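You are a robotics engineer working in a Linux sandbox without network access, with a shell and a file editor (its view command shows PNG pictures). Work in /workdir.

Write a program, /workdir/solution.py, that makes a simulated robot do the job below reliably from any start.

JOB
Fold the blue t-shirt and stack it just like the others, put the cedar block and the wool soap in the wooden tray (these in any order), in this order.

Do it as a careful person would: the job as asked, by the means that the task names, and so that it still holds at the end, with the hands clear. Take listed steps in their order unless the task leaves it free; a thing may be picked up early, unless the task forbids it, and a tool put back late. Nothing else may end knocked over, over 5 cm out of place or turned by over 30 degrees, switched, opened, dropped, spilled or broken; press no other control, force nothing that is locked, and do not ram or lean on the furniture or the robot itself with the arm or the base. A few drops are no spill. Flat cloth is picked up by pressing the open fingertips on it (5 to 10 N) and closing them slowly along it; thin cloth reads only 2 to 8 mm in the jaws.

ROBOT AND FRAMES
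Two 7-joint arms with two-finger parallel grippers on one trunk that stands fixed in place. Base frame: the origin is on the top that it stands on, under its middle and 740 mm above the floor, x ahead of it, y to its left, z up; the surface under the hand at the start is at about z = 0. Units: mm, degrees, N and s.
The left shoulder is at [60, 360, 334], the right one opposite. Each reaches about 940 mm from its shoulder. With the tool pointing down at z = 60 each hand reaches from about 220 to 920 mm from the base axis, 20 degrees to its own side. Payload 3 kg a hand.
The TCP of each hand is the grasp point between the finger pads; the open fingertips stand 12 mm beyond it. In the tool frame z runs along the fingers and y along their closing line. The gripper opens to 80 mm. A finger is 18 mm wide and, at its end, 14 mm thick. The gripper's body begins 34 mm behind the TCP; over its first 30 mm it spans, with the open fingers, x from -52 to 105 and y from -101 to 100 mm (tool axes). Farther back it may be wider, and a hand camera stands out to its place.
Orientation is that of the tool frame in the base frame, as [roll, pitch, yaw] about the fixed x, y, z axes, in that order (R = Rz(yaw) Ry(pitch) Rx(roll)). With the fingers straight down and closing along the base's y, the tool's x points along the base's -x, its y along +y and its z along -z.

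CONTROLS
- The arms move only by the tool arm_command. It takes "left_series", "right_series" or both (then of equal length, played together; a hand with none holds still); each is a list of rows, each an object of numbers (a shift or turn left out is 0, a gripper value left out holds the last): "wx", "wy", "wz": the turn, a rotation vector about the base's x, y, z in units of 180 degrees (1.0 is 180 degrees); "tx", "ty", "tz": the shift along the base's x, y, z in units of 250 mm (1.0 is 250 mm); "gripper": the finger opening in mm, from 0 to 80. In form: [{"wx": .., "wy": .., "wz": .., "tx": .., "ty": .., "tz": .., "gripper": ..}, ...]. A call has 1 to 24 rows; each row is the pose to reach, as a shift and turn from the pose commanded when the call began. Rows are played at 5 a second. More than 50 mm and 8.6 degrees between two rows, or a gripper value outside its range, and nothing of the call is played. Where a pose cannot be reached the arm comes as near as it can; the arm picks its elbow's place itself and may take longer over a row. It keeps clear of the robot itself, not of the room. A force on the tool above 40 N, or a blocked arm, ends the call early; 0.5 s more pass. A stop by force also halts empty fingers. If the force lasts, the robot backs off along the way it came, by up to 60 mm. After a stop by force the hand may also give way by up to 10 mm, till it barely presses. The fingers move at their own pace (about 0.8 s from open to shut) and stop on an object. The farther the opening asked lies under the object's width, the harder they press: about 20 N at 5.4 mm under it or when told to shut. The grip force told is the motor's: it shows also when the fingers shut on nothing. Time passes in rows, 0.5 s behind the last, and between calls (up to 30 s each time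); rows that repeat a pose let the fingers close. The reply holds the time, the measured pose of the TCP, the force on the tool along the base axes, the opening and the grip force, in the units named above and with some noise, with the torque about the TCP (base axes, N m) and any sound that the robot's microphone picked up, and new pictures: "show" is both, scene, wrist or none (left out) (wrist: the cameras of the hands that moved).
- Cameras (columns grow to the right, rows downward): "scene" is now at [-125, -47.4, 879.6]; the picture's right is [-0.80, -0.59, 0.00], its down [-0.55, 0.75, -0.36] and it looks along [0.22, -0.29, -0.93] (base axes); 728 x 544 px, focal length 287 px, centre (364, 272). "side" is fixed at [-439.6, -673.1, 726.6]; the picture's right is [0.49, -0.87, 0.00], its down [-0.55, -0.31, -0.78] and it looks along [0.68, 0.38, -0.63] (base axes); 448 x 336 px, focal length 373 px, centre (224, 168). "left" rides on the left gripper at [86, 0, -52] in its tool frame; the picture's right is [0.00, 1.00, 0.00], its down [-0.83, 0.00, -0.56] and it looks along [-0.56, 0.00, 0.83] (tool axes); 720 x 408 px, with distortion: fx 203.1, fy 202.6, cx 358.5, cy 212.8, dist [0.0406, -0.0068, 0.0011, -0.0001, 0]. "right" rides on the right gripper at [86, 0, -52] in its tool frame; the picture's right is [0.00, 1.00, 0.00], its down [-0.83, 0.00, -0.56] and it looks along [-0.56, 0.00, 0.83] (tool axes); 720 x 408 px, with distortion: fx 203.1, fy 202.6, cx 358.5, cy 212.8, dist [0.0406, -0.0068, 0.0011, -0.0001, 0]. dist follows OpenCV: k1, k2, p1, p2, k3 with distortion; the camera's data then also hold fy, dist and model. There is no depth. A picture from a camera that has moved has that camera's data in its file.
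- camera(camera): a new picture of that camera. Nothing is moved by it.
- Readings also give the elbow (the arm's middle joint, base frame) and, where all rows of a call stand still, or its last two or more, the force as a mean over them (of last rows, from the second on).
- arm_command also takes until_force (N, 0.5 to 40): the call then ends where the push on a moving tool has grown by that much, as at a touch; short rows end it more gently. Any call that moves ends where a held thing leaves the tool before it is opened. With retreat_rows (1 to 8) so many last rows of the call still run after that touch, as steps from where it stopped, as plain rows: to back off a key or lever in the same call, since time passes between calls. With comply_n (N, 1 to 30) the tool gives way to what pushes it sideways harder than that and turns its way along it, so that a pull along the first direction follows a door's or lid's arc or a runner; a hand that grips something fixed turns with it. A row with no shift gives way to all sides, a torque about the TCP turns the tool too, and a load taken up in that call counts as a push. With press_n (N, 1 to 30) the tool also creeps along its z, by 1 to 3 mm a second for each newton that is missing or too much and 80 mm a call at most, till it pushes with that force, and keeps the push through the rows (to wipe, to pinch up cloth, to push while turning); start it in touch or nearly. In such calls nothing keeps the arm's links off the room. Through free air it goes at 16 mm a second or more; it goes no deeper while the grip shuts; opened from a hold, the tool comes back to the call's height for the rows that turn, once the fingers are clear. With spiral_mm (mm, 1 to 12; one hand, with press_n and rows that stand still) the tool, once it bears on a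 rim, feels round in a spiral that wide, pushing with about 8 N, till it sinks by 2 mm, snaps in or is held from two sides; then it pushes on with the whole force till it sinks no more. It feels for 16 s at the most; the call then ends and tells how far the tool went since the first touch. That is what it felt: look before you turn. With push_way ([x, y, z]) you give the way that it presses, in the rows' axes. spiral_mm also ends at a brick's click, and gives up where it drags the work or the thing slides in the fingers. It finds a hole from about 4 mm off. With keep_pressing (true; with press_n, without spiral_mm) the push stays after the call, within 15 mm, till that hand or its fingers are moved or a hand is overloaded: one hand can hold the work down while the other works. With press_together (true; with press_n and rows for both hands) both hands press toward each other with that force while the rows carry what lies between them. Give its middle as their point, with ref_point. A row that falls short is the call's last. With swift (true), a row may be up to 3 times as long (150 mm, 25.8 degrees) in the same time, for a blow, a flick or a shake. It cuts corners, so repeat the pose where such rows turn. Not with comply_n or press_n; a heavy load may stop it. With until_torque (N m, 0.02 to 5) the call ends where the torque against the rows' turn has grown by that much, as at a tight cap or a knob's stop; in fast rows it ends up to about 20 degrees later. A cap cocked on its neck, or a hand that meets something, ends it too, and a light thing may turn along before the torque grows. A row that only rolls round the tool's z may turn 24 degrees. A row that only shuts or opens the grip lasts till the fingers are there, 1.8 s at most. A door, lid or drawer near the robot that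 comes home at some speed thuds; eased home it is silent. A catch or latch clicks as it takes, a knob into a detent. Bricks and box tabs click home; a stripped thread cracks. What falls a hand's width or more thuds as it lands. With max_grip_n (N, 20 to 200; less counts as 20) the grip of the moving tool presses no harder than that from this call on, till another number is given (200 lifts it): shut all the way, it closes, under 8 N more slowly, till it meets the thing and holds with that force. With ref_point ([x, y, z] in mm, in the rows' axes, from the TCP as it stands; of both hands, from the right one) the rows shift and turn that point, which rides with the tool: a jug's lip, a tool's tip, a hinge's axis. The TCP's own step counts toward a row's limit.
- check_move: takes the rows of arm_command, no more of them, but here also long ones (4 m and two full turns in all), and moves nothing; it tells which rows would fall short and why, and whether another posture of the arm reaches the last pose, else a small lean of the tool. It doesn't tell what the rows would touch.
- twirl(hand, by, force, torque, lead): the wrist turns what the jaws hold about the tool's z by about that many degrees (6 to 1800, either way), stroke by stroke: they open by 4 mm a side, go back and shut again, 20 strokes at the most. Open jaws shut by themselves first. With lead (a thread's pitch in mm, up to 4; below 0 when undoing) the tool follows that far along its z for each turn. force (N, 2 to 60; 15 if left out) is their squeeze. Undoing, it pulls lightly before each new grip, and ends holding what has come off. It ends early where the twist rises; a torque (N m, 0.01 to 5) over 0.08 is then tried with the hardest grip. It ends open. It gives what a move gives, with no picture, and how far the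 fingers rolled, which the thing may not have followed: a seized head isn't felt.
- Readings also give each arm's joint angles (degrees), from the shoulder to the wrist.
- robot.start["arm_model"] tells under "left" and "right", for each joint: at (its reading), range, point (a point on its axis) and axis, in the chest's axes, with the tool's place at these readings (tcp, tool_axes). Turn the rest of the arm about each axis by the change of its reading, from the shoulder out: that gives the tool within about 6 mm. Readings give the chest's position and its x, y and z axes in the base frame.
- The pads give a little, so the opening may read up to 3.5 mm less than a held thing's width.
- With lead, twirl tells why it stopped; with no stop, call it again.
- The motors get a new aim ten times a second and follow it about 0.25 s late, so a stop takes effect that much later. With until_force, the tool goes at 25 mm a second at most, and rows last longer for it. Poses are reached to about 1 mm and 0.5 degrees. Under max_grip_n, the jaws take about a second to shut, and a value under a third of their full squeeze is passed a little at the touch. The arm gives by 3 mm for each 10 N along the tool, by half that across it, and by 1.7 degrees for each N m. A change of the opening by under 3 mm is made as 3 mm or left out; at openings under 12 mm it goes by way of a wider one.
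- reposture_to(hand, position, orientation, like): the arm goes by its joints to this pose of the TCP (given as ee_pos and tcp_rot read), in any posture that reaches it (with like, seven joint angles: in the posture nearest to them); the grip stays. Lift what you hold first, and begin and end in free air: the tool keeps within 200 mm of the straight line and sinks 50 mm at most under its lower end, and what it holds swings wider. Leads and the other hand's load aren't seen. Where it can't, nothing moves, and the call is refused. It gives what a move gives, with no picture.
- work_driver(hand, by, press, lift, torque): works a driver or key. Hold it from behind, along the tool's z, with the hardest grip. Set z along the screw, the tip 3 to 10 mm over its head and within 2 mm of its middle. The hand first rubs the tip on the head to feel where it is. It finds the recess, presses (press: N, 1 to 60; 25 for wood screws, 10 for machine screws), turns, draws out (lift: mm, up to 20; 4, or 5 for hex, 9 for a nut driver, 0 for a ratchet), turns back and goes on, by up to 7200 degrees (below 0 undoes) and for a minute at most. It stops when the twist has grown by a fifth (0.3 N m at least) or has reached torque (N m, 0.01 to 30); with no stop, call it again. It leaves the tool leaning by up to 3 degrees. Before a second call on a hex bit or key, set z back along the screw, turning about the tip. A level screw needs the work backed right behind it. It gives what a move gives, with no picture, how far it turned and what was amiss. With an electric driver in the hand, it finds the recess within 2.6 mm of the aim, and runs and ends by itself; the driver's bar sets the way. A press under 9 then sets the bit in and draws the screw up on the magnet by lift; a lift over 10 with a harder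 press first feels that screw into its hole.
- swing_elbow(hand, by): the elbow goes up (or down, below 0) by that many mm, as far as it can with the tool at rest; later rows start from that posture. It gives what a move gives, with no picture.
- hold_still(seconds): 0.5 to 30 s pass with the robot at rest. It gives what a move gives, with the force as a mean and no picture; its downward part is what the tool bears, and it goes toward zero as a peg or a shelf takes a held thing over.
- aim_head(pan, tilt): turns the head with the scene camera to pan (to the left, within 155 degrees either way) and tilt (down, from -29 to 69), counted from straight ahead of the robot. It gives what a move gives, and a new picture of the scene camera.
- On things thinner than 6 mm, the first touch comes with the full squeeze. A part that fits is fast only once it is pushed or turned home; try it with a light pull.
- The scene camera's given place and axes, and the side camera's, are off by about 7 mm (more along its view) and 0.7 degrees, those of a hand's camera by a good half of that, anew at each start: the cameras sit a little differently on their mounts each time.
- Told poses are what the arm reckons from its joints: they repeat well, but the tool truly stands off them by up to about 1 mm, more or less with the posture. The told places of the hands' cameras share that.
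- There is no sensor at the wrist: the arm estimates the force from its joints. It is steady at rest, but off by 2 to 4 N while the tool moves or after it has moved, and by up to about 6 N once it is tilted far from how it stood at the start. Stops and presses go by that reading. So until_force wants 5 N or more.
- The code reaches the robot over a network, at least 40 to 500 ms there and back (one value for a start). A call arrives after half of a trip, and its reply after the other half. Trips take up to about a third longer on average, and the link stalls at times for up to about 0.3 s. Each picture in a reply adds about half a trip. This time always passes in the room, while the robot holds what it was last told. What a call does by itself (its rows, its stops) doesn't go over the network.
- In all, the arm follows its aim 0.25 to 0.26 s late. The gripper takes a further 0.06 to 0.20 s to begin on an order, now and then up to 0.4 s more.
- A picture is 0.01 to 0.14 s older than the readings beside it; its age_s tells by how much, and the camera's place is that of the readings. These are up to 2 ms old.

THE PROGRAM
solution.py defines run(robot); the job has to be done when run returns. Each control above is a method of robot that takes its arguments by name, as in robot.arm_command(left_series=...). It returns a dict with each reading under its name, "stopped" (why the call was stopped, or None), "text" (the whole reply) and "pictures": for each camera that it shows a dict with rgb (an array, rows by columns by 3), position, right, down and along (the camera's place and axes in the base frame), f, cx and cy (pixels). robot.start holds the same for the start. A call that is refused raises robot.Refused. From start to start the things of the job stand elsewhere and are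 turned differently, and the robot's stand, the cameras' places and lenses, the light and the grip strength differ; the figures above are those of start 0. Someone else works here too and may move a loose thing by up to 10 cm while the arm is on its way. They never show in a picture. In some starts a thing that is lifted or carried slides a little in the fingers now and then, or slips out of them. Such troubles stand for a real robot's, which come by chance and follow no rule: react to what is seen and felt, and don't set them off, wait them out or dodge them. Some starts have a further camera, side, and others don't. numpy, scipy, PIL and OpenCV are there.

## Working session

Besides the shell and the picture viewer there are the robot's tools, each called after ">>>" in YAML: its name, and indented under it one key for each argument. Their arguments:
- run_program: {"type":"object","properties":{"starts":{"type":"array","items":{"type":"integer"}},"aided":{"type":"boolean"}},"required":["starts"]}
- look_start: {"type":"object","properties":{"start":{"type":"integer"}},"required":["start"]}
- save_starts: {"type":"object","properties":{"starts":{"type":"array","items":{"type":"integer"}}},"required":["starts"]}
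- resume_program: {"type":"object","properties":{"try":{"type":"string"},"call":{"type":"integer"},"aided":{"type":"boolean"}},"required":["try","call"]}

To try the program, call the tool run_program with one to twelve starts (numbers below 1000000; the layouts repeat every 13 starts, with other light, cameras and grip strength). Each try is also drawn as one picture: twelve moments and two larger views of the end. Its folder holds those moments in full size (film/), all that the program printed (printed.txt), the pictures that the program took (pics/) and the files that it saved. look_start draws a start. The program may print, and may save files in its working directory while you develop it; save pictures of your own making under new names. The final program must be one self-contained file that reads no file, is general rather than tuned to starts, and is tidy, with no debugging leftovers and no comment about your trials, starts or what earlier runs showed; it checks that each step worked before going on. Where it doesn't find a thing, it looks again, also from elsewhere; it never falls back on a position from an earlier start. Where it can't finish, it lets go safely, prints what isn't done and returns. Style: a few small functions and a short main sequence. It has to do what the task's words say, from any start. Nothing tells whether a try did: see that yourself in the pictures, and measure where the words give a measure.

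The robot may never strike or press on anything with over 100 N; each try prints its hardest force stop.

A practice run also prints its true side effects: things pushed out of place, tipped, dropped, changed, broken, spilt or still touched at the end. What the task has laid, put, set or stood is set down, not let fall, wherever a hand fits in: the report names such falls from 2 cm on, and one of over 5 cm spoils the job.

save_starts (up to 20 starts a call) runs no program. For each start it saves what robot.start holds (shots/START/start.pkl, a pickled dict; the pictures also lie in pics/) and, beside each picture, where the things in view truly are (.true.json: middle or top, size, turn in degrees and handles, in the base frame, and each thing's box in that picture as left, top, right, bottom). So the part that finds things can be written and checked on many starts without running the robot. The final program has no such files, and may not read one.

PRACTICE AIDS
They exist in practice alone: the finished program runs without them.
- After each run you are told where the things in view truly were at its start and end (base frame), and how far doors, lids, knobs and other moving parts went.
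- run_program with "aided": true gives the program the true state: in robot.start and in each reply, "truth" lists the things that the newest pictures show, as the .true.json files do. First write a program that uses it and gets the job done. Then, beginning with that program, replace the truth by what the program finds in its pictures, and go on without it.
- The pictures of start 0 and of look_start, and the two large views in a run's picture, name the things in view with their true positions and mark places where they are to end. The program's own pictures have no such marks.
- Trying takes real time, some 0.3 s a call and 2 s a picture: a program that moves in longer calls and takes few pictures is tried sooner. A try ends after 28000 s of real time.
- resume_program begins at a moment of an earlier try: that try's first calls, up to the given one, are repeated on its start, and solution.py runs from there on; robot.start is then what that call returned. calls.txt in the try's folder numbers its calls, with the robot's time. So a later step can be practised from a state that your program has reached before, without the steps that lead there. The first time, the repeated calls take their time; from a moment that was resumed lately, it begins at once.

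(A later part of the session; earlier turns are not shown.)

View /workdir/pics/t.png

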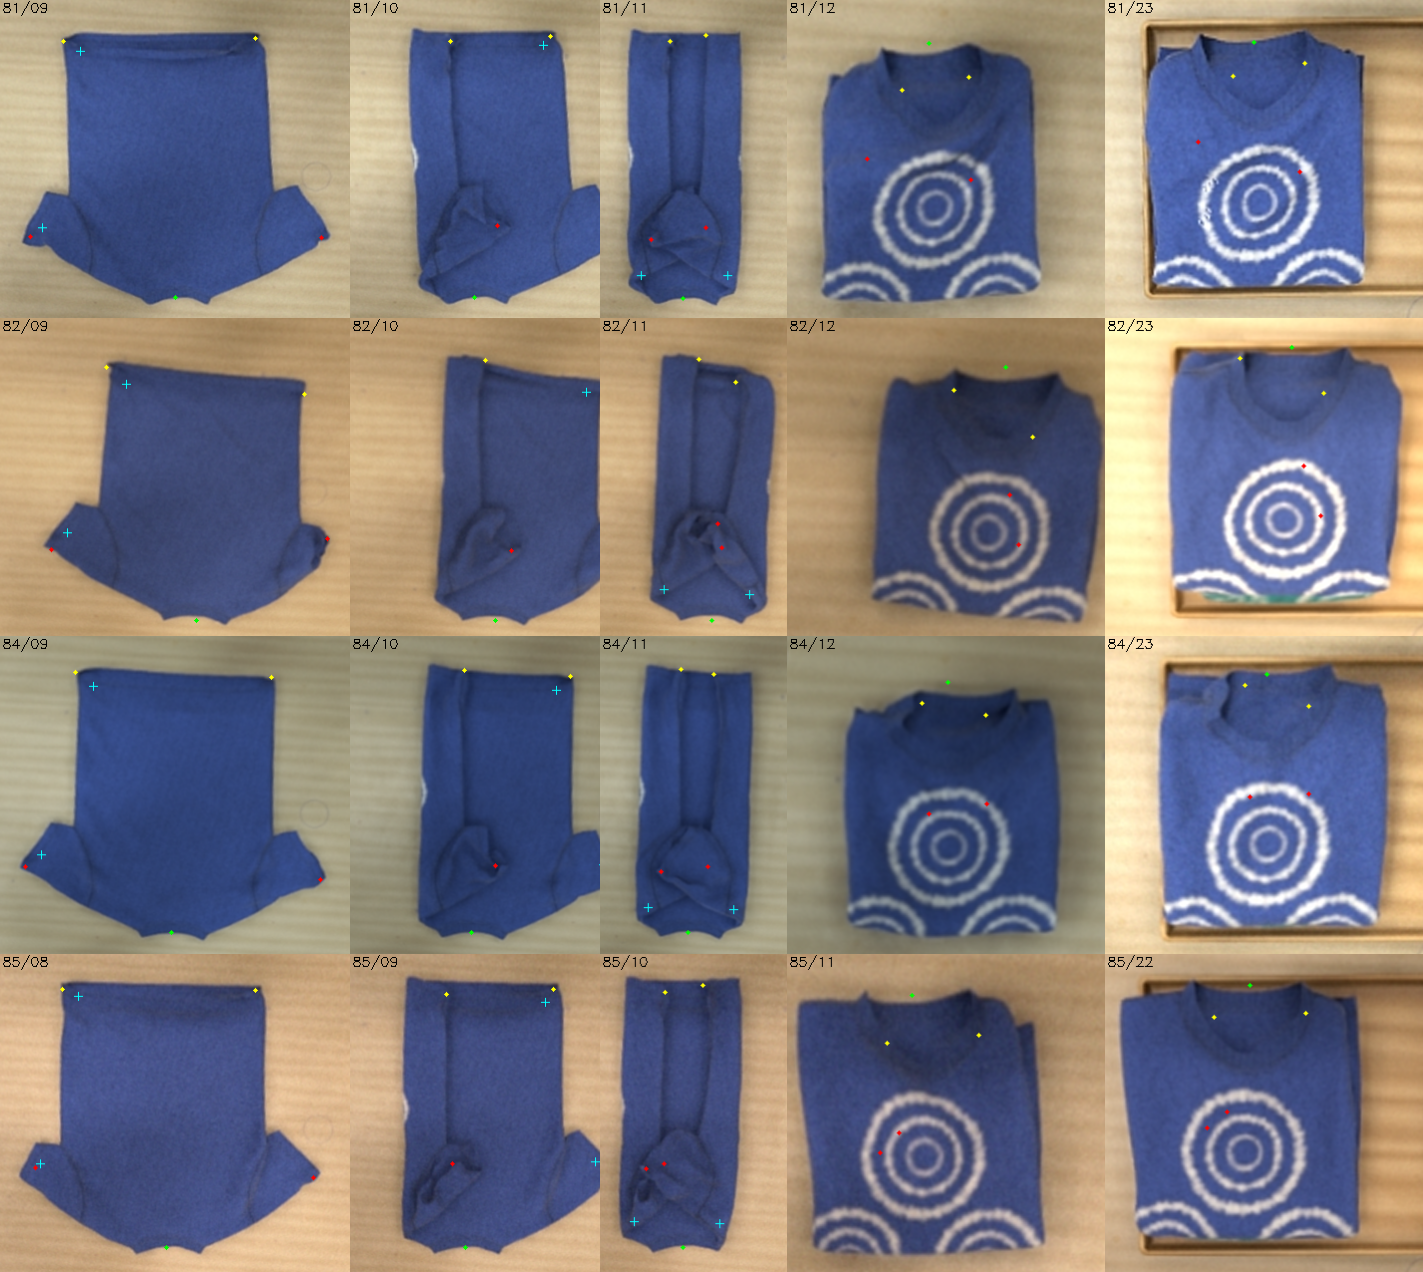

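```bash
cd /workdir && cat dev/build.sh && wc -l src/*.py && cat src/a_core.py
```

```text
#!/bin/bash
cd /workdir && cat src/[a-w]_*.py src/$1.py src/z_debug.py > solution.py && python3 -m py_compile solution.py
  337 src/a_core.py
  203 src/b_unfold.py
  140 src/c_fold.py
  116 src/d_tray.py
  114 src/e_things.py
   43 src/f_main.py
    3 src/x_all.py
   14 src/x_gather.py
    7 src/x_half.py
   20 src/x_kin.py
   24 src/x_sleeve.py
   45 src/x_try1.py
   75 src/z_debug.py
 1141 total
"""Folds the blue t-shirt, stacks it on the pile, then puts the block and the soap in the tray."""
import contextlib
import math

import cv2
import numpy as np
from scipy.spatial.transform import Rotation

HANDS = ("left", "right")
SIDE = {"left": 1, "right": -1}
TABLE = (-50, 740, -830, 560)       # x and y limits of the table top
BASES = {"left": (60, 360), "right": (60, -360)}
X_MAX = 643                         # farthest TCP at which the gripper's body clears the back wall
PINCH_Z = 14                        # TCP height at which the fingertips press on flat cloth


class Trouble(Exception):
    """A step did not work."""


# ---------------------------------------------------------------- geometry

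def length(vector):
    return np.linalg.norm(vector, axis=-1)


def unit(vector):
    return np.asarray(vector, float) / max(length(vector), 1e-9)


def heading(vector):
    return math.degrees(math.atan2(vector[1], vector[0]))


def toward(degrees):
    return np.array([math.cos(math.radians(degrees)), math.sin(math.radians(degrees))])


def across(vector):
    return np.array([-vector[1], vector[0]])


def nearest_turn(yaw, wanted, period=180):
    return wanted + (yaw - wanted + period / 2) % period - period / 2


def down(yaw=0.0, lean=0.0, roll=0.0):
    """Fingers down, closing across `yaw`; they lean toward `yaw`, and roll to its left."""
    return Rotation.from_euler("ZXY", [yaw, roll, 180 - lean], degrees=True)


def reaches(hand, spots):
    far = length(np.asarray(spots) - BASES[hand])
    x, y = np.moveaxis(spots, -1, 0)
    return (far > 275) & (far < 790) & (x > 140) & (x < X_MAX + 25) & (np.abs(y) < 650)


class Frame:
    """A place and a direction on the table."""

    def __init__(self, centre, yaw):
        self.centre, self.yaw = np.asarray(centre, float), yaw
        self.axes = np.array([toward(yaw), toward(yaw + 90)])

    def world(self, points):
        return self.centre + np.asarray(points, float) @ self.axes

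    def local(self, points):
        return (points - self.centre) @ self.axes.T


# ---------------------------------------------------------------- arms

def roomy(hand, place):
    """The place, shifted ahead where the arm would have to fold up too tightly."""
    x, y, z = place
    return [max(x, BASES[hand][0] + math.sqrt(max(320 ** 2 - (y - BASES[hand][1]) ** 2, 0))), y, z]


def posture(hand, place, turn):
    """Rough joint angles for a pose, with the elbow up and swung away from the other arm."""
    offset, side = np.subtract(place[:2], BASES[hand]), SIDE[hand]
    bearing, yaw = heading(offset), heading(turn.apply([-1, 0, 0]))
    swing = np.interp(side * place[1], (120, 300), (28, 0))
    shoulder = np.interp(length(offset), (280, 760), (-22, 52)) - (place[2] - 135) / 9
    elbow = np.interp(length(offset), (280, 520, 760), (172, 134, 69))
    return [float(angle) for angle in (-side * bearing - swing, shoulder, swing, elbow, -swing * shoulder / 45,
                                       180 - shoulder - elbow, side * (yaw - bearing))]


class Arms:
    """Moves the hands through poses given in the base frame."""

    def __init__(self, robot):
        self.robot = robot
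        self.reading = robot.start
        self.aim = {hand: self.pose(hand) for hand in HANDS}

    def call(self, control, **arguments):
        try:
            return getattr(self.robot, control)(**arguments)
        except self.robot.Refused as refusal:
            raise Trouble(str(refusal))

    def pose(self, hand):
        turn = Rotation.from_euler("xyz", self.reading[hand + "_tcp_rot"], degrees=True)
        return np.array(self.reading[hand + "_ee_pos"], float), turn

    def at(self, hand):
        return self.aim[hand][0].copy()

    def width(self, hand):
        return self.reading[hand + "_grip_width"]

    def row(self, hand, place, turn, grip):
        shift = (np.asarray(place, float) - self.aim[hand][0]) / 250
        spin = (turn * self.aim[hand][1].inv()).as_rotvec() / math.pi
        row = dict(zip(("tx", "ty", "tz", "wx", "wy", "wz"), map(float, [*shift, *spin])))
        return row if grip is None else dict(row, gripper=float(grip))

    def play(self, paths, **options):
        """Plays equally long lists of (place, turn, grip); tells whether they ran to their end."""
        for first in range(0, len(next(iter(paths.values()))), 24):
            parts = {hand: path[first:first + 24] for hand, path in paths.items()}
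            series = {hand + "_series": [self.row(hand, *pose) for pose in part]
                      for hand, part in parts.items()}
            self.reading = self.call("arm_command", **series, **options)
            arrived = not self.reading["stopped"]
            for hand, part in parts.items():
                place, turn = self.pose(hand)
                arrived &= bool(length(place - part[-1][0]) < 10 and (turn * part[-1][1].inv()).magnitude() < 0.08)
            for hand, part in parts.items():
                self.aim[hand] = (np.array(part[-1][0], float), part[-1][1]) if arrived else self.pose(hand)
            if not arrived:
                return False
        return True

    def move(self, ways, step=45, **options):
        """Goes straight from waypoint to waypoint; each is (place[, turn[, grip]])."""
        paths = {hand: [] for hand in ways}
        now = {hand: self.aim[hand] for hand in ways}
        for goals in zip(*ways.values()):
            legs = {}
            for hand, goal in zip(ways, goals):
                place, turn, grip = (*goal, None, None)[:3]
                turn = now[hand][1] if turn is None else turn
                legs[hand] = (np.asarray(place, float) - now[hand][0],
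                              (turn * now[hand][1].inv()).as_rotvec(), grip)
            count = max(max(length(shift) / step, length(spin) / 0.14) for shift, spin, _ in legs.values())
            count = max(1, math.ceil(count))
            for hand, (shift, spin, grip) in legs.items():
                place, turn = now[hand]
                paths[hand] += [(place + shift * part, Rotation.from_rotvec(spin * part) * turn, grip)
                                for part in np.arange(1, count + 1) / count]
                now[hand] = paths[hand][-1][:2]
        return self.play(paths, **options)

    def go(self, ways, step=45, **options):
        if not self.move(ways, step, **options):
            raise Trouble("a move was cut short: %s" % (self.reading["stopped"] or "out of reach"))

    def grip(self, hands, opening):
        self.move({hand: [(self.at(hand), None, opening)] for hand in hands})

    def travel(self, hand, place, turn):
        """Goes by the joints to a pose in free air."""
        self.reading = self.call("reposture_to", hand=hand, position=[float(value) for value in place],
                                 orientation=turn.as_euler("xyz", degrees=True).tolist(),
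                                 like=posture(hand, place, turn))
        self.aim[hand] = self.pose(hand)

    def park(self, *hands):
        """Raises and opens the hands, and brings each to its own side."""
        rises = {}
        for hand in hands:
            x, y, z = roomy(hand, self.at(hand))
            if z < 150 or self.width(hand) < 75:
                rises[hand] = [([x, y, z + 10],), ([x, y, max(z + 10, 160)], None, 80)]
        if rises:
            self.move(rises)
        for hand in hands:
            home = np.array([430, 480 * SIDE[hand], 300])
            if self.at(hand)[1] * SIDE[hand] > 560 or abs(self.reading[hand + "_joint angles"][2]) > 85:
                self.move({hand: [(home,)]})
            elif length(self.at(hand) - home) < 5:
                continue
            self.travel(hand, home, down())

    def clear(self):
        """Lowers whatever the hands hold, lets it go and parks them."""
        ways = {hand: [([*self.at(hand)[:2], 60],)] for hand in HANDS
                if 0.6 < self.width(hand) < 12 and self.at(hand)[2] > 70}
        if ways:
            self.move(ways, step=30)
        self.move({hand: [(self.at(hand), None, min(self.width(hand) + 20, 80))] for hand in HANDS})
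        self.park(*HANDS)

    def look(self, hand, place, lean):
        """A picture from the hand's camera, which looks straight down at a lean of -34."""
        self.travel(hand, place, down(0, lean))
        return self.call("camera", camera=hand)["pictures"][hand]


# ---------------------------------------------------------------- seeing

def project(picture, points):
    offset = points - picture["position"]
    depth = np.maximum(offset @ picture["along"], 1e-3)
    x, y = offset @ picture["right"] / depth, offset @ picture["down"] / depth
    k1, k2, p1, p2, k3 = picture.get("dist", [0] * 5)
    r2 = np.minimum(x * x + y * y, 6)
    scale = 1 + k1 * r2 + k2 * r2 ** 2 + k3 * r2 ** 3
    u = x * scale + 2 * p1 * x * y + p2 * (r2 + 2 * x * x)
    v = y * scale + p1 * (r2 + 2 * y * y) + 2 * p2 * x * y
    return u * picture["f"] + picture["cx"], v * picture.get("fy", picture["f"]) + picture["cy"]


def disc(radius):
    return cv2.getStructuringElement(cv2.MORPH_ELLIPSE, (2 * int(radius) + 1,) * 2)


def around(centre, reach):
    return centre[0] - reach, centre[0] + reach, centre[1] - reach, centre[1] + reach


def sample(picture, area, z, cell):
    """The points of a grid on the level plane at height z, and the picture's colours there."""
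    x, y = np.meshgrid(np.arange(area[0], area[1], cell), np.arange(area[2], area[3], cell), indexing="ij")
    u, v = project(picture, np.dstack([x, y, np.full_like(x, z)]))
    smooth = cv2.GaussianBlur(picture["rgb"].astype(np.float32), (0, 0), 0.7)
    return np.dstack([x, y]), cv2.remap(smooth, u.astype(np.float32), v.astype(np.float32), cv2.INTER_LINEAR)


def table_colour(picture, near, count):
    """The colour of the wood, from so many points round a place."""
    xy, rgb = sample(picture, TABLE, 0, 8.0)
    red, green, blue = np.moveaxis(rgb, 2, 0)
    wood = (red > 1.25 * blue) & (green > 1.1 * blue) & (red > 60)
    if wood.sum() < 50:
        raise Trouble("the table is not in sight")
    return np.median(rgb[wood][np.argsort(length(xy[wood] - near))[:count]], axis=0)

class View:
    """A picture laid onto the level plane at height z, its colours relative to the table's."""

    def __init__(self, picture, z, area=TABLE, cell=2.0, wood=4000):
        self.cell, self.origin = cell, np.array([area[0], area[2]], float)
        self.xy, rgb = sample(picture, area, z, cell)
        table = table_colour(picture, self.xy.mean(axis=(0, 1)), wood)
        self.red, self.green, self.blue = np.moveaxis(rgb / table + 0.02, 2, 0)

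    def pixels(self, points):
        return np.round((np.asarray(points) - self.origin) / self.cell)[..., ::-1].astype(np.int32)

    def draw(self, *outlines):
        mask = np.zeros(self.red.shape, np.uint8)
        for outline in outlines:
            cv2.fillPoly(mask, [self.pixels(outline)], 1)
        return mask > 0

    def patch(self, mask, least):
        """The outline of the largest patch in the mask, or None if that is under `least` mm2."""
        contours, _ = cv2.findContours(mask.astype(np.uint8), cv2.RETR_EXTERNAL, cv2.CHAIN_APPROX_NONE)
        largest = max(contours, key=cv2.contourArea, default=None)
        if largest is None or cv2.contourArea(largest) * self.cell ** 2 < least:
            return None
        return largest[:, 0, ::-1] * self.cell + self.origin

    def match(self, weight, size, depth, margin, yaws):
        """The rectangle in which `weight`, to `depth` from its edge, most exceeds that in a margin round it."""
        reach = math.ceil((length(size) / 2 + margin) / self.cell)
        grid = np.dstack(np.mgrid[-reach:reach + 1, -reach:reach + 1]) * self.cell
        centres = self.xy[reach:-reach, reach:-reach].reshape(-1, 2)
        found = []
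        for yaw in yaws:
            beyond = (np.abs(Frame((0, 0), yaw).local(grid)) - np.array(size) / 2).max(axis=2)
            inner, outer = (np.clip(np.minimum(beyond - low, high - beyond) / self.cell + 0.5, 0, 1)
                            for low, high in ((-depth, 0), (0, margin)))
            kernel = inner / inner.sum() - outer / outer.sum()
            response = cv2.matchTemplate(weight.astype(np.float32), kernel.astype(np.float32), cv2.TM_CCORR)
            found.append((response.max(), Frame(centres[response.argmax()], yaw)))
        return max(found, key=lambda pair: pair[0])

    def is_blue(self):
        return (self.blue > 1.6 * self.green) & (self.blue > 2 * self.red) & (self.green > 0.95 * self.red)

    def is_cloth(self):
        return self.blue > 1.6 * self.red

    def is_white(self):
        return (self.blue > 1.27 * self.red) & (self.green > 0.75) & (self.green < 1.6 * self.red)

    def is_cedar(self):
        return np.clip((0.87 - self.green / self.red) / 0.14, 0, 1) * (self.blue < 0.92 * self.red) * (self.red > 0.2)

    def is_soap(self):
        """Bluer than the table, and no part of anything broad."""
        pale = (self.blue > 1.12 * self.red) & (self.blue > 1.07 * self.green) & (self.blue > 0.7)
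        pale = cv2.morphologyEx(pale.astype(np.uint8), cv2.MORPH_CLOSE, disc(3 / self.cell))
        return pale > cv2.dilate(cv2.erode(pale, disc(28 / self.cell)), disc(36 / self.cell))

    def dark_lines(self):
        """How much darker than its surroundings the wood is."""
        wood = 1 - cv2.dilate(self.is_cloth().astype(np.float32), disc(4 / self.cell))
        shade, blur = np.log(self.red), lambda image: cv2.GaussianBlur(image, (0, 0), 8 / self.cell)
        return np.clip(blur(shade * wood) / (blur(wood) + 1e-6) - shade, -0.1, 0.1) * wood

    def with_print(self, cloth):
        """The cloth together with the white print on it."""
        cloth = cv2.morphologyEx(cloth.astype(np.uint8), cv2.MORPH_OPEN, disc(1))
        closed = cv2.morphologyEx(cloth, cv2.MORPH_CLOSE, disc(16 / self.cell)) > 0
        return (cloth > 0) | closed & (self.blue > 1.27 * self.red)


class Shirt:
    """A shirt as seen from above."""

    def __init__(self, view, outline):
        self.view, self.outline = view, outline
        self.mask = view.draw(outline)
        self.points = view.xy[self.mask]
        self.centre = self.points.mean(axis=0)
        inner = cv2.erode(self.mask.astype(np.uint8), disc(6 / view.cell)) > 0
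        self.printed = view.xy[inner & view.is_white()]
        self.print_area = len(self.printed) * view.cell ** 2

    def core(self):
        """A spot near the middle that lies well within the cloth."""
        depth = cv2.distanceTransform(self.mask.astype(np.uint8), cv2.DIST_L2, 3)[self.mask] * self.view.cell
        return self.points[np.argmax(10 * np.minimum(depth, 35) - length(self.points - self.centre))]

    def farthest_from(self, point):
        return self.outline[np.argmax(length(self.outline - point))]

    def inside(self, tip, radius=42):
        """A spot to pinch, a little way in from a tip of the outline."""
        return self.points[length(self.points - tip) < radius].mean(axis=0)
```

```bash
cd /workdir && cat src/b_unfold.py
```

```text
def see_shirt(arms, first=(510, 0, 420), z=5):
    """Finds the blue shirt with the left hand's camera."""
    arms.park("right", "left")
    for place in (first, (330, 0, 450), (450, 250, 450), (450, -200, 450)):
        view = View(arms.look("left", place, -22), z)
        outline = view.patch(view.with_print(view.is_blue()), 8000)
        if outline is not None:
            arms.park("left")
            return Shirt(view, outline)
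    raise Trouble("the blue shirt is not in sight")


# ---------------------------------------------------------------- holding cloth

def holding(arms, hands):
    return all(arms.width(hand) > 0.6 for hand in hands)


def abreast(middle, span, z, yaw=0, roll=0):
    """Poses of both hands side by side across `yaw`, their cameras outward."""
    return {hand: ([*Frame(middle, yaw).world((0, SIDE[hand] * span / 2)), z],
                   down(yaw - 90 * SIDE[hand], 0, roll * SIDE[hand])) for hand in HANDS}


def together(*stages):
    return {hand: [stage[hand] for stage in stages] for hand in HANDS}


def pinch(arms, spots, opening=46, heights=(PINCH_Z,)):
    """Presses the open fingertips on the cloth and shuts them; spots: hand -> (xy, turn)."""
    arms.go({hand: [([*xy, heights[0] + 110], turn, opening), ([*xy, heights[0] + 35],)]
             for hand, (xy, turn) in spots.items()})
    for z in heights:
        arms.move({hand: [([*xy, z], None, opening)] * 2 for hand, (xy, _) in spots.items()}, step=14)
        arms.grip(spots, 0)
        if holding(arms, spots):
            return
        arms.move({hand: [(arms.at(hand) + [0, 0, 10], None, opening)] * 4 for hand in spots})
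    raise Trouble("the fingers shut on nothing")


def scoop(arms, spots, z=PINCH_Z - 0.5, opening=42):
    """One finger pins the cloth, the other sweeps its edge in; spots: hand -> (xy, turn, outward)."""
    def pose(hand, gap, rise=0):
        xy, turn, outward = spots[hand]
        x, y = xy + outward * ((gap + 3) / 2 - deeper)
        return [min(x, X_MAX), y, z - deeper / 6 + rise], turn, gap

    for deeper in (0, 7, 14):
        for hand in () if deeper else spots:
            place, turn, _ = pose(hand, opening, 120)
            arms.travel(hand, roomy(hand, place), turn)
        arms.go({hand: [pose(hand, opening + deeper, 35)] * 2 for hand in spots})
        arms.go({hand: [pose(hand, opening + deeper)] * 2 for hand in spots}, step=14)
        arms.play({hand: [pose(hand, gap) for gap in np.linspace(opening + deeper, 0, 7)[1:]] for hand in spots})
        spots = {hand: spot for hand, spot in spots.items() if not holding(arms, [hand])}
        if not spots:
            return
    raise Trouble("the fingers missed the cloth's edge")


def let_go(arms, ways, sweep=30, opening=18):
    """Opens a little and draws each hand off along its way, which lays the pinched edge flat."""
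    steps = ((3, 0, 10), (8, 0, opening - 4), (sweep, 0, opening - 4), (sweep, 34, opening - 4))
    arms.move({hand: [(np.minimum(arms.at(hand) + [*(way * far), up], [X_MAX, np.inf, np.inf]), None,
                       min(arms.width(hand) + gap, 80)) for far, up, gap in steps]
               for hand, way in ways.items()}, step=20)


def check_hold(arms, hands=HANDS):
    if not holding(arms, hands):
        raise Trouble("the shirt slipped out")


# ---------------------------------------------------------------- opening the shirt out

# Half of a t-shirt's outline as (across, up from the hem): hem, armpit, sleeve, shoulder, collar.
HALF_SHIRT = np.array([(0, 0), (160, 0), (160, 262), (196, 258), (238, 340), (140, 398), (48, 445), (0, 432)], float)
SHIRT = np.vstack([HALF_SHIRT, HALF_SHIRT[-2:0:-1] * (-1, 1)])


def trail(arms, hand, side):
    """Hangs the shirt from the hand and draws it out across the table; gives where the held spot ends."""
    x, y, z = arms.at(hand)
    arms.go({hand: [([max(x, 260), y, max(z, 260)],), ([420, -110 * side, 560], down())]})
    low = 12 + 4 * min(arms.width(hand), 12)
    arms.go({hand: [([420, -110 * side, 480],), ([420, 240 * side, 60 + low],), ([420, 280 * side, low],)]})
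    check_hold(arms, [hand])
    let_go(arms, {hand: np.array([0, side])})
    return [np.array([420, 300 * side])]


def drag_out(arms, hand, spot, yaw, side, **how):
    pinch(arms, {hand: (spot, down(nearest_turn(yaw, -30 * SIDE[hand])))}, **how)
    return trail(arms, hand, side)


def spread(arms, spots, widest, drop):
    """Lifts the shirt by two spots, pulls it taut and lays it down away from the robot; gives where they end."""
    right, left = sorted(spots, key=lambda spot: spot[1])
    middle, span, yaw = (left + right) / 2, length(left - right), heading(left - right) - 90
    pinch(arms, {hand: (place[:2], turn) for hand, (place, turn) in abreast(middle, span, 0, yaw).items()})
    top, span = drop + 50, min(span - 15, widest - 40)
    arms.move(together(abreast(middle, span, 120, yaw), abreast((400, 0), span, top)))
    if holding(arms, HANDS) and not arms.move(together(abreast((400, 0), widest, top)), until_force=6):
        widest = length(arms.at("left") - arms.at("right")) - 14
    for hand, other in (HANDS, HANDS[::-1]):
        if holding(arms, [hand]) and not holding(arms, [other]):
            arms.park(other)
            return trail(arms, hand, SIDE[hand])
    start = (625 - drop, 0)
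    arms.go(together(abreast((400, 0), widest, top), abreast(start, widest, top), abreast(start, widest, top)))
    check_hold(arms)
    arms.go(together(abreast(start, widest, drop), abreast((555, 0), widest, 65), abreast((600, 0), widest, 20)),
            step=35)
    let_go(arms, dict.fromkeys(HANDS, np.array([1, 0])))
    return [np.array([620, side * widest / 2]) for side in (1, -1)]


def fold_fit(shirt, held):
    """Finds by which two points a t-shirt that lies like this was held, and where its outline then is."""
    middle, span = np.mean(held, axis=0), length(held[0] - held[1])
    ring = np.vstack([SHIRT, SHIRT[:1]])
    along = np.r_[0, np.cumsum(length(np.diff(ring, axis=0)))]
    stops = np.union1d(along[:-1], np.arange(0, along[-1], 35))
    holds = np.c_[np.interp(stops, along, ring[:, 0]), np.interp(stops, along, ring[:, 1])]
    behind = shirt.view.xy[..., 0] < middle[0] + 10
    best = (0, None, None)
    for a in holds[holds[:, 0] >= 0]:
        for b in holds[np.abs(length(holds - a) - span - 20) < 65]:
            for sign in (1, -1):
                flat = (SHIRT - (a + b) / 2) @ np.c_[across(unit(b - a)), unit(b - a) * sign]
                mask = shirt.view.draw(middle + flat, middle + flat * (-1, 1)) & behind
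                score = (mask & shirt.mask).sum() / (mask | shirt.mask).sum()
                if score > best[0]:
                    best = (score, middle + np.c_[-np.abs(flat[:, 0]), flat[:, 1]], np.array([a, b]))
    return best


def spot_near(shirt, guess, outward):
    """A spot to pinch at the tip of the outline that lies near `guess` and points outward."""
    offset = shirt.outline - guess
    return shirt.inside(shirt.outline[np.argmax(offset @ unit(outward) - length(offset) ** 2 / 160)])


def free_tip(shirt, held):
    """A tip of the outline that is pointed, within reach and far from where the shirt was held."""
    tips = shirt.outline[::2]
    bulk = np.array([(length(shirt.points[::4] - tip) < 60).sum() for tip in tips]) * 4 * shirt.view.cell ** 2
    near = reaches("left", tips) | reaches("right", tips)
    return tips[np.argmax(length(tips[:, None] - held).min(axis=1) - bulk / 40 + 1000 * near)]


def can_spread(spots):
    right, left = sorted(spots, key=lambda spot: spot[1])
    return length(left - right) > 240 and left[1] - right[1] > 120 and reaches("left", left) and reaches("right", right)


def pull_further(arms, shirt, held):
    """One pull toward the shirt lying flat: by a diagonal, by the sleeves, then by the hem."""
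    score, outline, holds = fold_fit(shirt, held) if len(held) == 2 else (0, None, None)
    if score > 0.7:
        sleeves = [spot_near(shirt, outline[tip], outline[tip] - outline[pit]) for tip, pit in ((4, 2), (10, 12))]
        hem = [spot_near(shirt, outline[tip], unit(outline[tip] - outline[0]) + unit(outline[tip] - outline[pit]))
               for tip, pit in ((1, 2), (13, 12))]
        by_sleeves, by_hem = holds[:, 1].min() > 200, holds[:, 1].max() < 90
        if (by_sleeves or by_hem) and by_sleeves != (shirt.print_area > 3000):
            return drag_out(arms, "left", max(sleeves, key=lambda spot: spot[1]), 0, -1)
        if (by_sleeves or by_hem) and can_spread(hem):
            return spread(arms, hem, length(hem[0] - hem[1]) + 28, 435)
        if can_spread(sleeves):
            return spread(arms, sleeves, 462, 330)
    tip = free_tip(shirt, held)
    ends = [tip, shirt.farthest_from(tip)]
    spots = [shirt.inside(end) for end in ends]
    if len(held) == 1 and length(ends[0] - ends[1]) > 440 and can_spread(spots):
        return spread(arms, spots, 482, 330)
    hand = max(HANDS, key=lambda hand: (reaches(hand, tip), SIDE[hand] * (tip - shirt.centre)[1]))
    return drag_out(arms, hand, spots[0], heading(tip - spots[0]), SIDE[hand])


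def loosen(arms, shirt):
    """Takes the top layer of a heap, so that the rest falls open."""
    spot = see_shirt(arms, (min(shirt.centre[0] + 80, 500), max(shirt.centre[1], -200), 330), 30).core()
    hand = "left" if reaches("left", spot) else "right"
    return drag_out(arms, hand, spot, -60 * SIDE[hand], SIDE[hand], opening=70, heights=(72, 45, 16))


def open_out(arms):
    """Gets the shirt to lie flat and face down, its hem away from the robot."""
    shirt, held = see_shirt(arms, (380, -40, 420)), []
    for _ in range(24):
        try:
            held = pull_further(arms, shirt, held) if held else loosen(arms, shirt)
        except Trouble:
            arms.clear()
            held = []
        shirt = see_shirt(arms)
        if len(held) == 2 and Layout(shirt).is_flat():
            return shirt
    raise Trouble("the shirt could not be laid flat")
```

```bash
cd /workdir && cat src/c_fold.py
```

```text
# ---------------------------------------------------------------- folding

FOLDED_WIDTH = 180
END_SPAN, END_HOLD = 138, 44        # how far apart the hands take the end of the band, and how far in
HEM_X, COLLAR_BEYOND = 609, 54      # where the hem lies for the last fold, and how far past it the collar goes


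class Layout:
    """A shirt that lies lengthwise ahead of the robot; its frame is at the middle of the far end."""

    def __init__(self, shirt, stretch=(40, 200)):
        self.shirt, self.frame = shirt, Frame(shirt.centre, 0)
        for _ in range(3):
            u, v = self.frame.local(shirt.points).T
            end = np.median([u[np.abs(v - across_) < 5].max(initial=0) for across_ in range(-60, 61, 10)])
            rows = end - np.arange(*stretch, 10)
            bands = [v[np.abs(u - row) < 5] for row in rows]
            edges = np.array([(band.min(), band.max()) if band.size else (0, 0) for band in bands])
            slope, middle = np.polyfit(rows - end, edges.mean(axis=1), 1)
            self.frame = Frame(self.frame.world((end, middle)), self.frame.yaw + math.degrees(math.atan(slope)))
        self.widths = edges[:, 1] - edges[:, 0]
        self.outline = self.frame.local(shirt.outline)
        self.length = -self.outline[:, 0].min()

    def sleeve(self, side):
        """The outermost point beside the chest."""
        upper = self.outline[self.outline[:, 0] < -0.5 * self.length]
        return upper[np.argmax(upper @ (-0.3, side))]

    def is_pleated(self, side):
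        """Whether the shoulder on this side falls away more steeply than a flat one does."""
        return self.outline[np.abs(self.outline[:, 1] * side - 150) < 3, 0].min(initial=0) + self.length > 56

    def is_even(self, shortest, longest):
        """Whether it is a straight band of a folded shirt's width, with nothing sticking out."""
        width = np.median(self.widths)
        return (shortest < self.length < longest and abs(width - FOLDED_WIDTH - 3) < 18
                and np.abs(self.widths - width).max() < 18 and np.abs(self.outline[:, 1]).max() < width / 2 + 12)

    def shows_chest(self):
        """Whether the print lies on top and in the middle."""
        return self.shirt.print_area > 2500 and abs(self.frame.local(self.shirt.printed)[:, 1].mean()) < 18

    def is_flat(self):
        """Whether it lies open, face down and straight ahead."""
        return (self.shirt.print_area < 600 and abs(self.frame.yaw) < 15 and abs(self.frame.centre[1]) < 75
                and self.length > 375 and 290 < self.widths.min() and self.widths.max() < 345)


def arc(start, end, count, steepness):
    """Points on an arch from start to end."""
    rise = steepness * length(np.subtract(end, start)[:2])
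    return [start + np.subtract(end, start) * (1 - math.cos(angle)) / 2 + [0, 0, rise * math.sin(angle)]
            for angle in np.linspace(0, math.pi, count + 1)[1:]]


def fold_over(arms, ends, count, steepness):
    """Carries what the hands hold over an arch to these places; tells whether they got there."""
    arrived = arms.play({hand: [(place, arms.aim[hand][1], None) for place in arc(arms.at(hand), end, count, steepness)]
                         for hand, end in ends.items()})
    check_hold(arms)
    return arrived


def draw_sleeves(arms, flat):
    """Draws the sleeves out from under the body by their upper corners."""
    def beside(hand, u, v):
        return flat.frame.world((u, v * SIDE[hand]))

    tips = {hand: flat.sleeve(SIDE[hand]) for hand in HANDS}
    outward = {hand: flat.frame.axes[1] * SIDE[hand] for hand in HANDS}
    scoop(arms, {hand: (beside(hand, u + 8, max(abs(v) - 22, 150)), down(flat.frame.yaw), outward[hand])
                 for hand, (u, v) in tips.items()}, opening=36)
    arms.go({hand: [([*arms.at(hand)[:2], 30],)] for hand in HANDS}, step=12)
    arms.move({hand: [([*beside(hand, 113 - flat.length, 226), 30],)] for hand in HANDS}, step=12, until_force=7)
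    arms.move({hand: [([*arms.at(hand)[:2], 17],)] for hand in HANDS}, step=12)
    let_go(arms, outward, sweep=20)


def fold_side(arms, shirt, flat, near):
    """Folds one side in: its own hand takes the sleeve, the other the corner of the hem."""
    side, far = SIDE[near], HANDS[near == "left"]
    frame, mirror = flat.frame, np.array([1, side])
    outline = frame.local(shirt.outline) * mirror
    upper = outline[outline[:, 0] < -flat.length / 2]
    row = upper[np.argmax(upper @ (-0.3, 1)), 0] + 20
    pads = {hand: np.array([u, outline[np.abs(outline[:, 0] - u) < 6, 1].max() - 24])
            for hand, u in ((near, row), (far, -22))}
    outward = frame.axes[1] * side
    scoop(arms, {hand: (frame.world(pad * mirror), down(frame.yaw), outward) for hand, pad in pads.items()})
    ends = {hand: [*frame.world((u, FOLDED_WIDTH + 9 - v) * mirror), 24] for hand, (u, v) in pads.items()}
    fold_over(arms, ends, 14, 0.4)
    for hand in (far, near):
        arms.go({hand: [(ends[hand],)]}, step=20)
        let_go(arms, {hand: -outward}, opening=26)
        arms.park(hand)


def take_end(arms, frame, u, outward, z):
    """Takes one end of a folded band with both hands; the inner fingers stand at u."""
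    scoop(arms, {hand: (place[:2], turn, frame.axes[0] * outward) for hand, (place, turn)
                 in abreast(frame.world((u, 0)), END_SPAN, 0, frame.yaw).items()}, z, END_HOLD + 2)


def fold_in_half(arms, band):
    """Draws the band in by its shoulders, to leave room at the wall, and lays them over onto the hem."""
    take_end(arms, band.frame, END_HOLD - band.length, -1, 15)
    frame = Frame(band.frame.world((min(HEM_X - band.frame.centre[0], 0), 0)), band.frame.yaw)
    arms.go(together(abreast(frame.world((END_HOLD - band.length, 0)), END_SPAN, 24, frame.yaw)), step=12)
    landing = abreast(frame.world((COLLAR_BEYOND - END_HOLD, 0)), END_SPAN, 36, frame.yaw)
    if not fold_over(arms, {hand: place for hand, (place, _) in landing.items()}, 18, 0.26):
        raise Trouble("the last fold was cut short")
    let_go(arms, dict.fromkeys(HANDS, frame.axes[0]), opening=26)


def see_packet(arms):
    return Layout(see_shirt(arms, (530, 0, 300), 20), (45, 180))


def fold(arms):
    """Leaves the shirt folded on the table, chest up, the collar away from the robot."""
    shirt = open_out(arms)
    if any(Layout(shirt).is_pleated(side) for side in (1, -1)):
        draw_sleeves(arms, Layout(shirt))
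        shirt = see_shirt(arms)
    flat = Layout(shirt)
    if not flat.is_flat():
        raise Trouble("the shirt does not lie flat")
    for hand in HANDS:
        fold_side(arms, shirt, flat, hand)
        shirt = see_shirt(arms)
    band = Layout(shirt, (40, 360))
    if not band.is_even(380, 460):
        raise Trouble("the sides are not folded in evenly")
    fold_in_half(arms, band)
    packet = see_packet(arms)
    if not (packet.is_even(190, 240) and packet.shows_chest()):
        raise Trouble("the shirt is not folded neatly")
```

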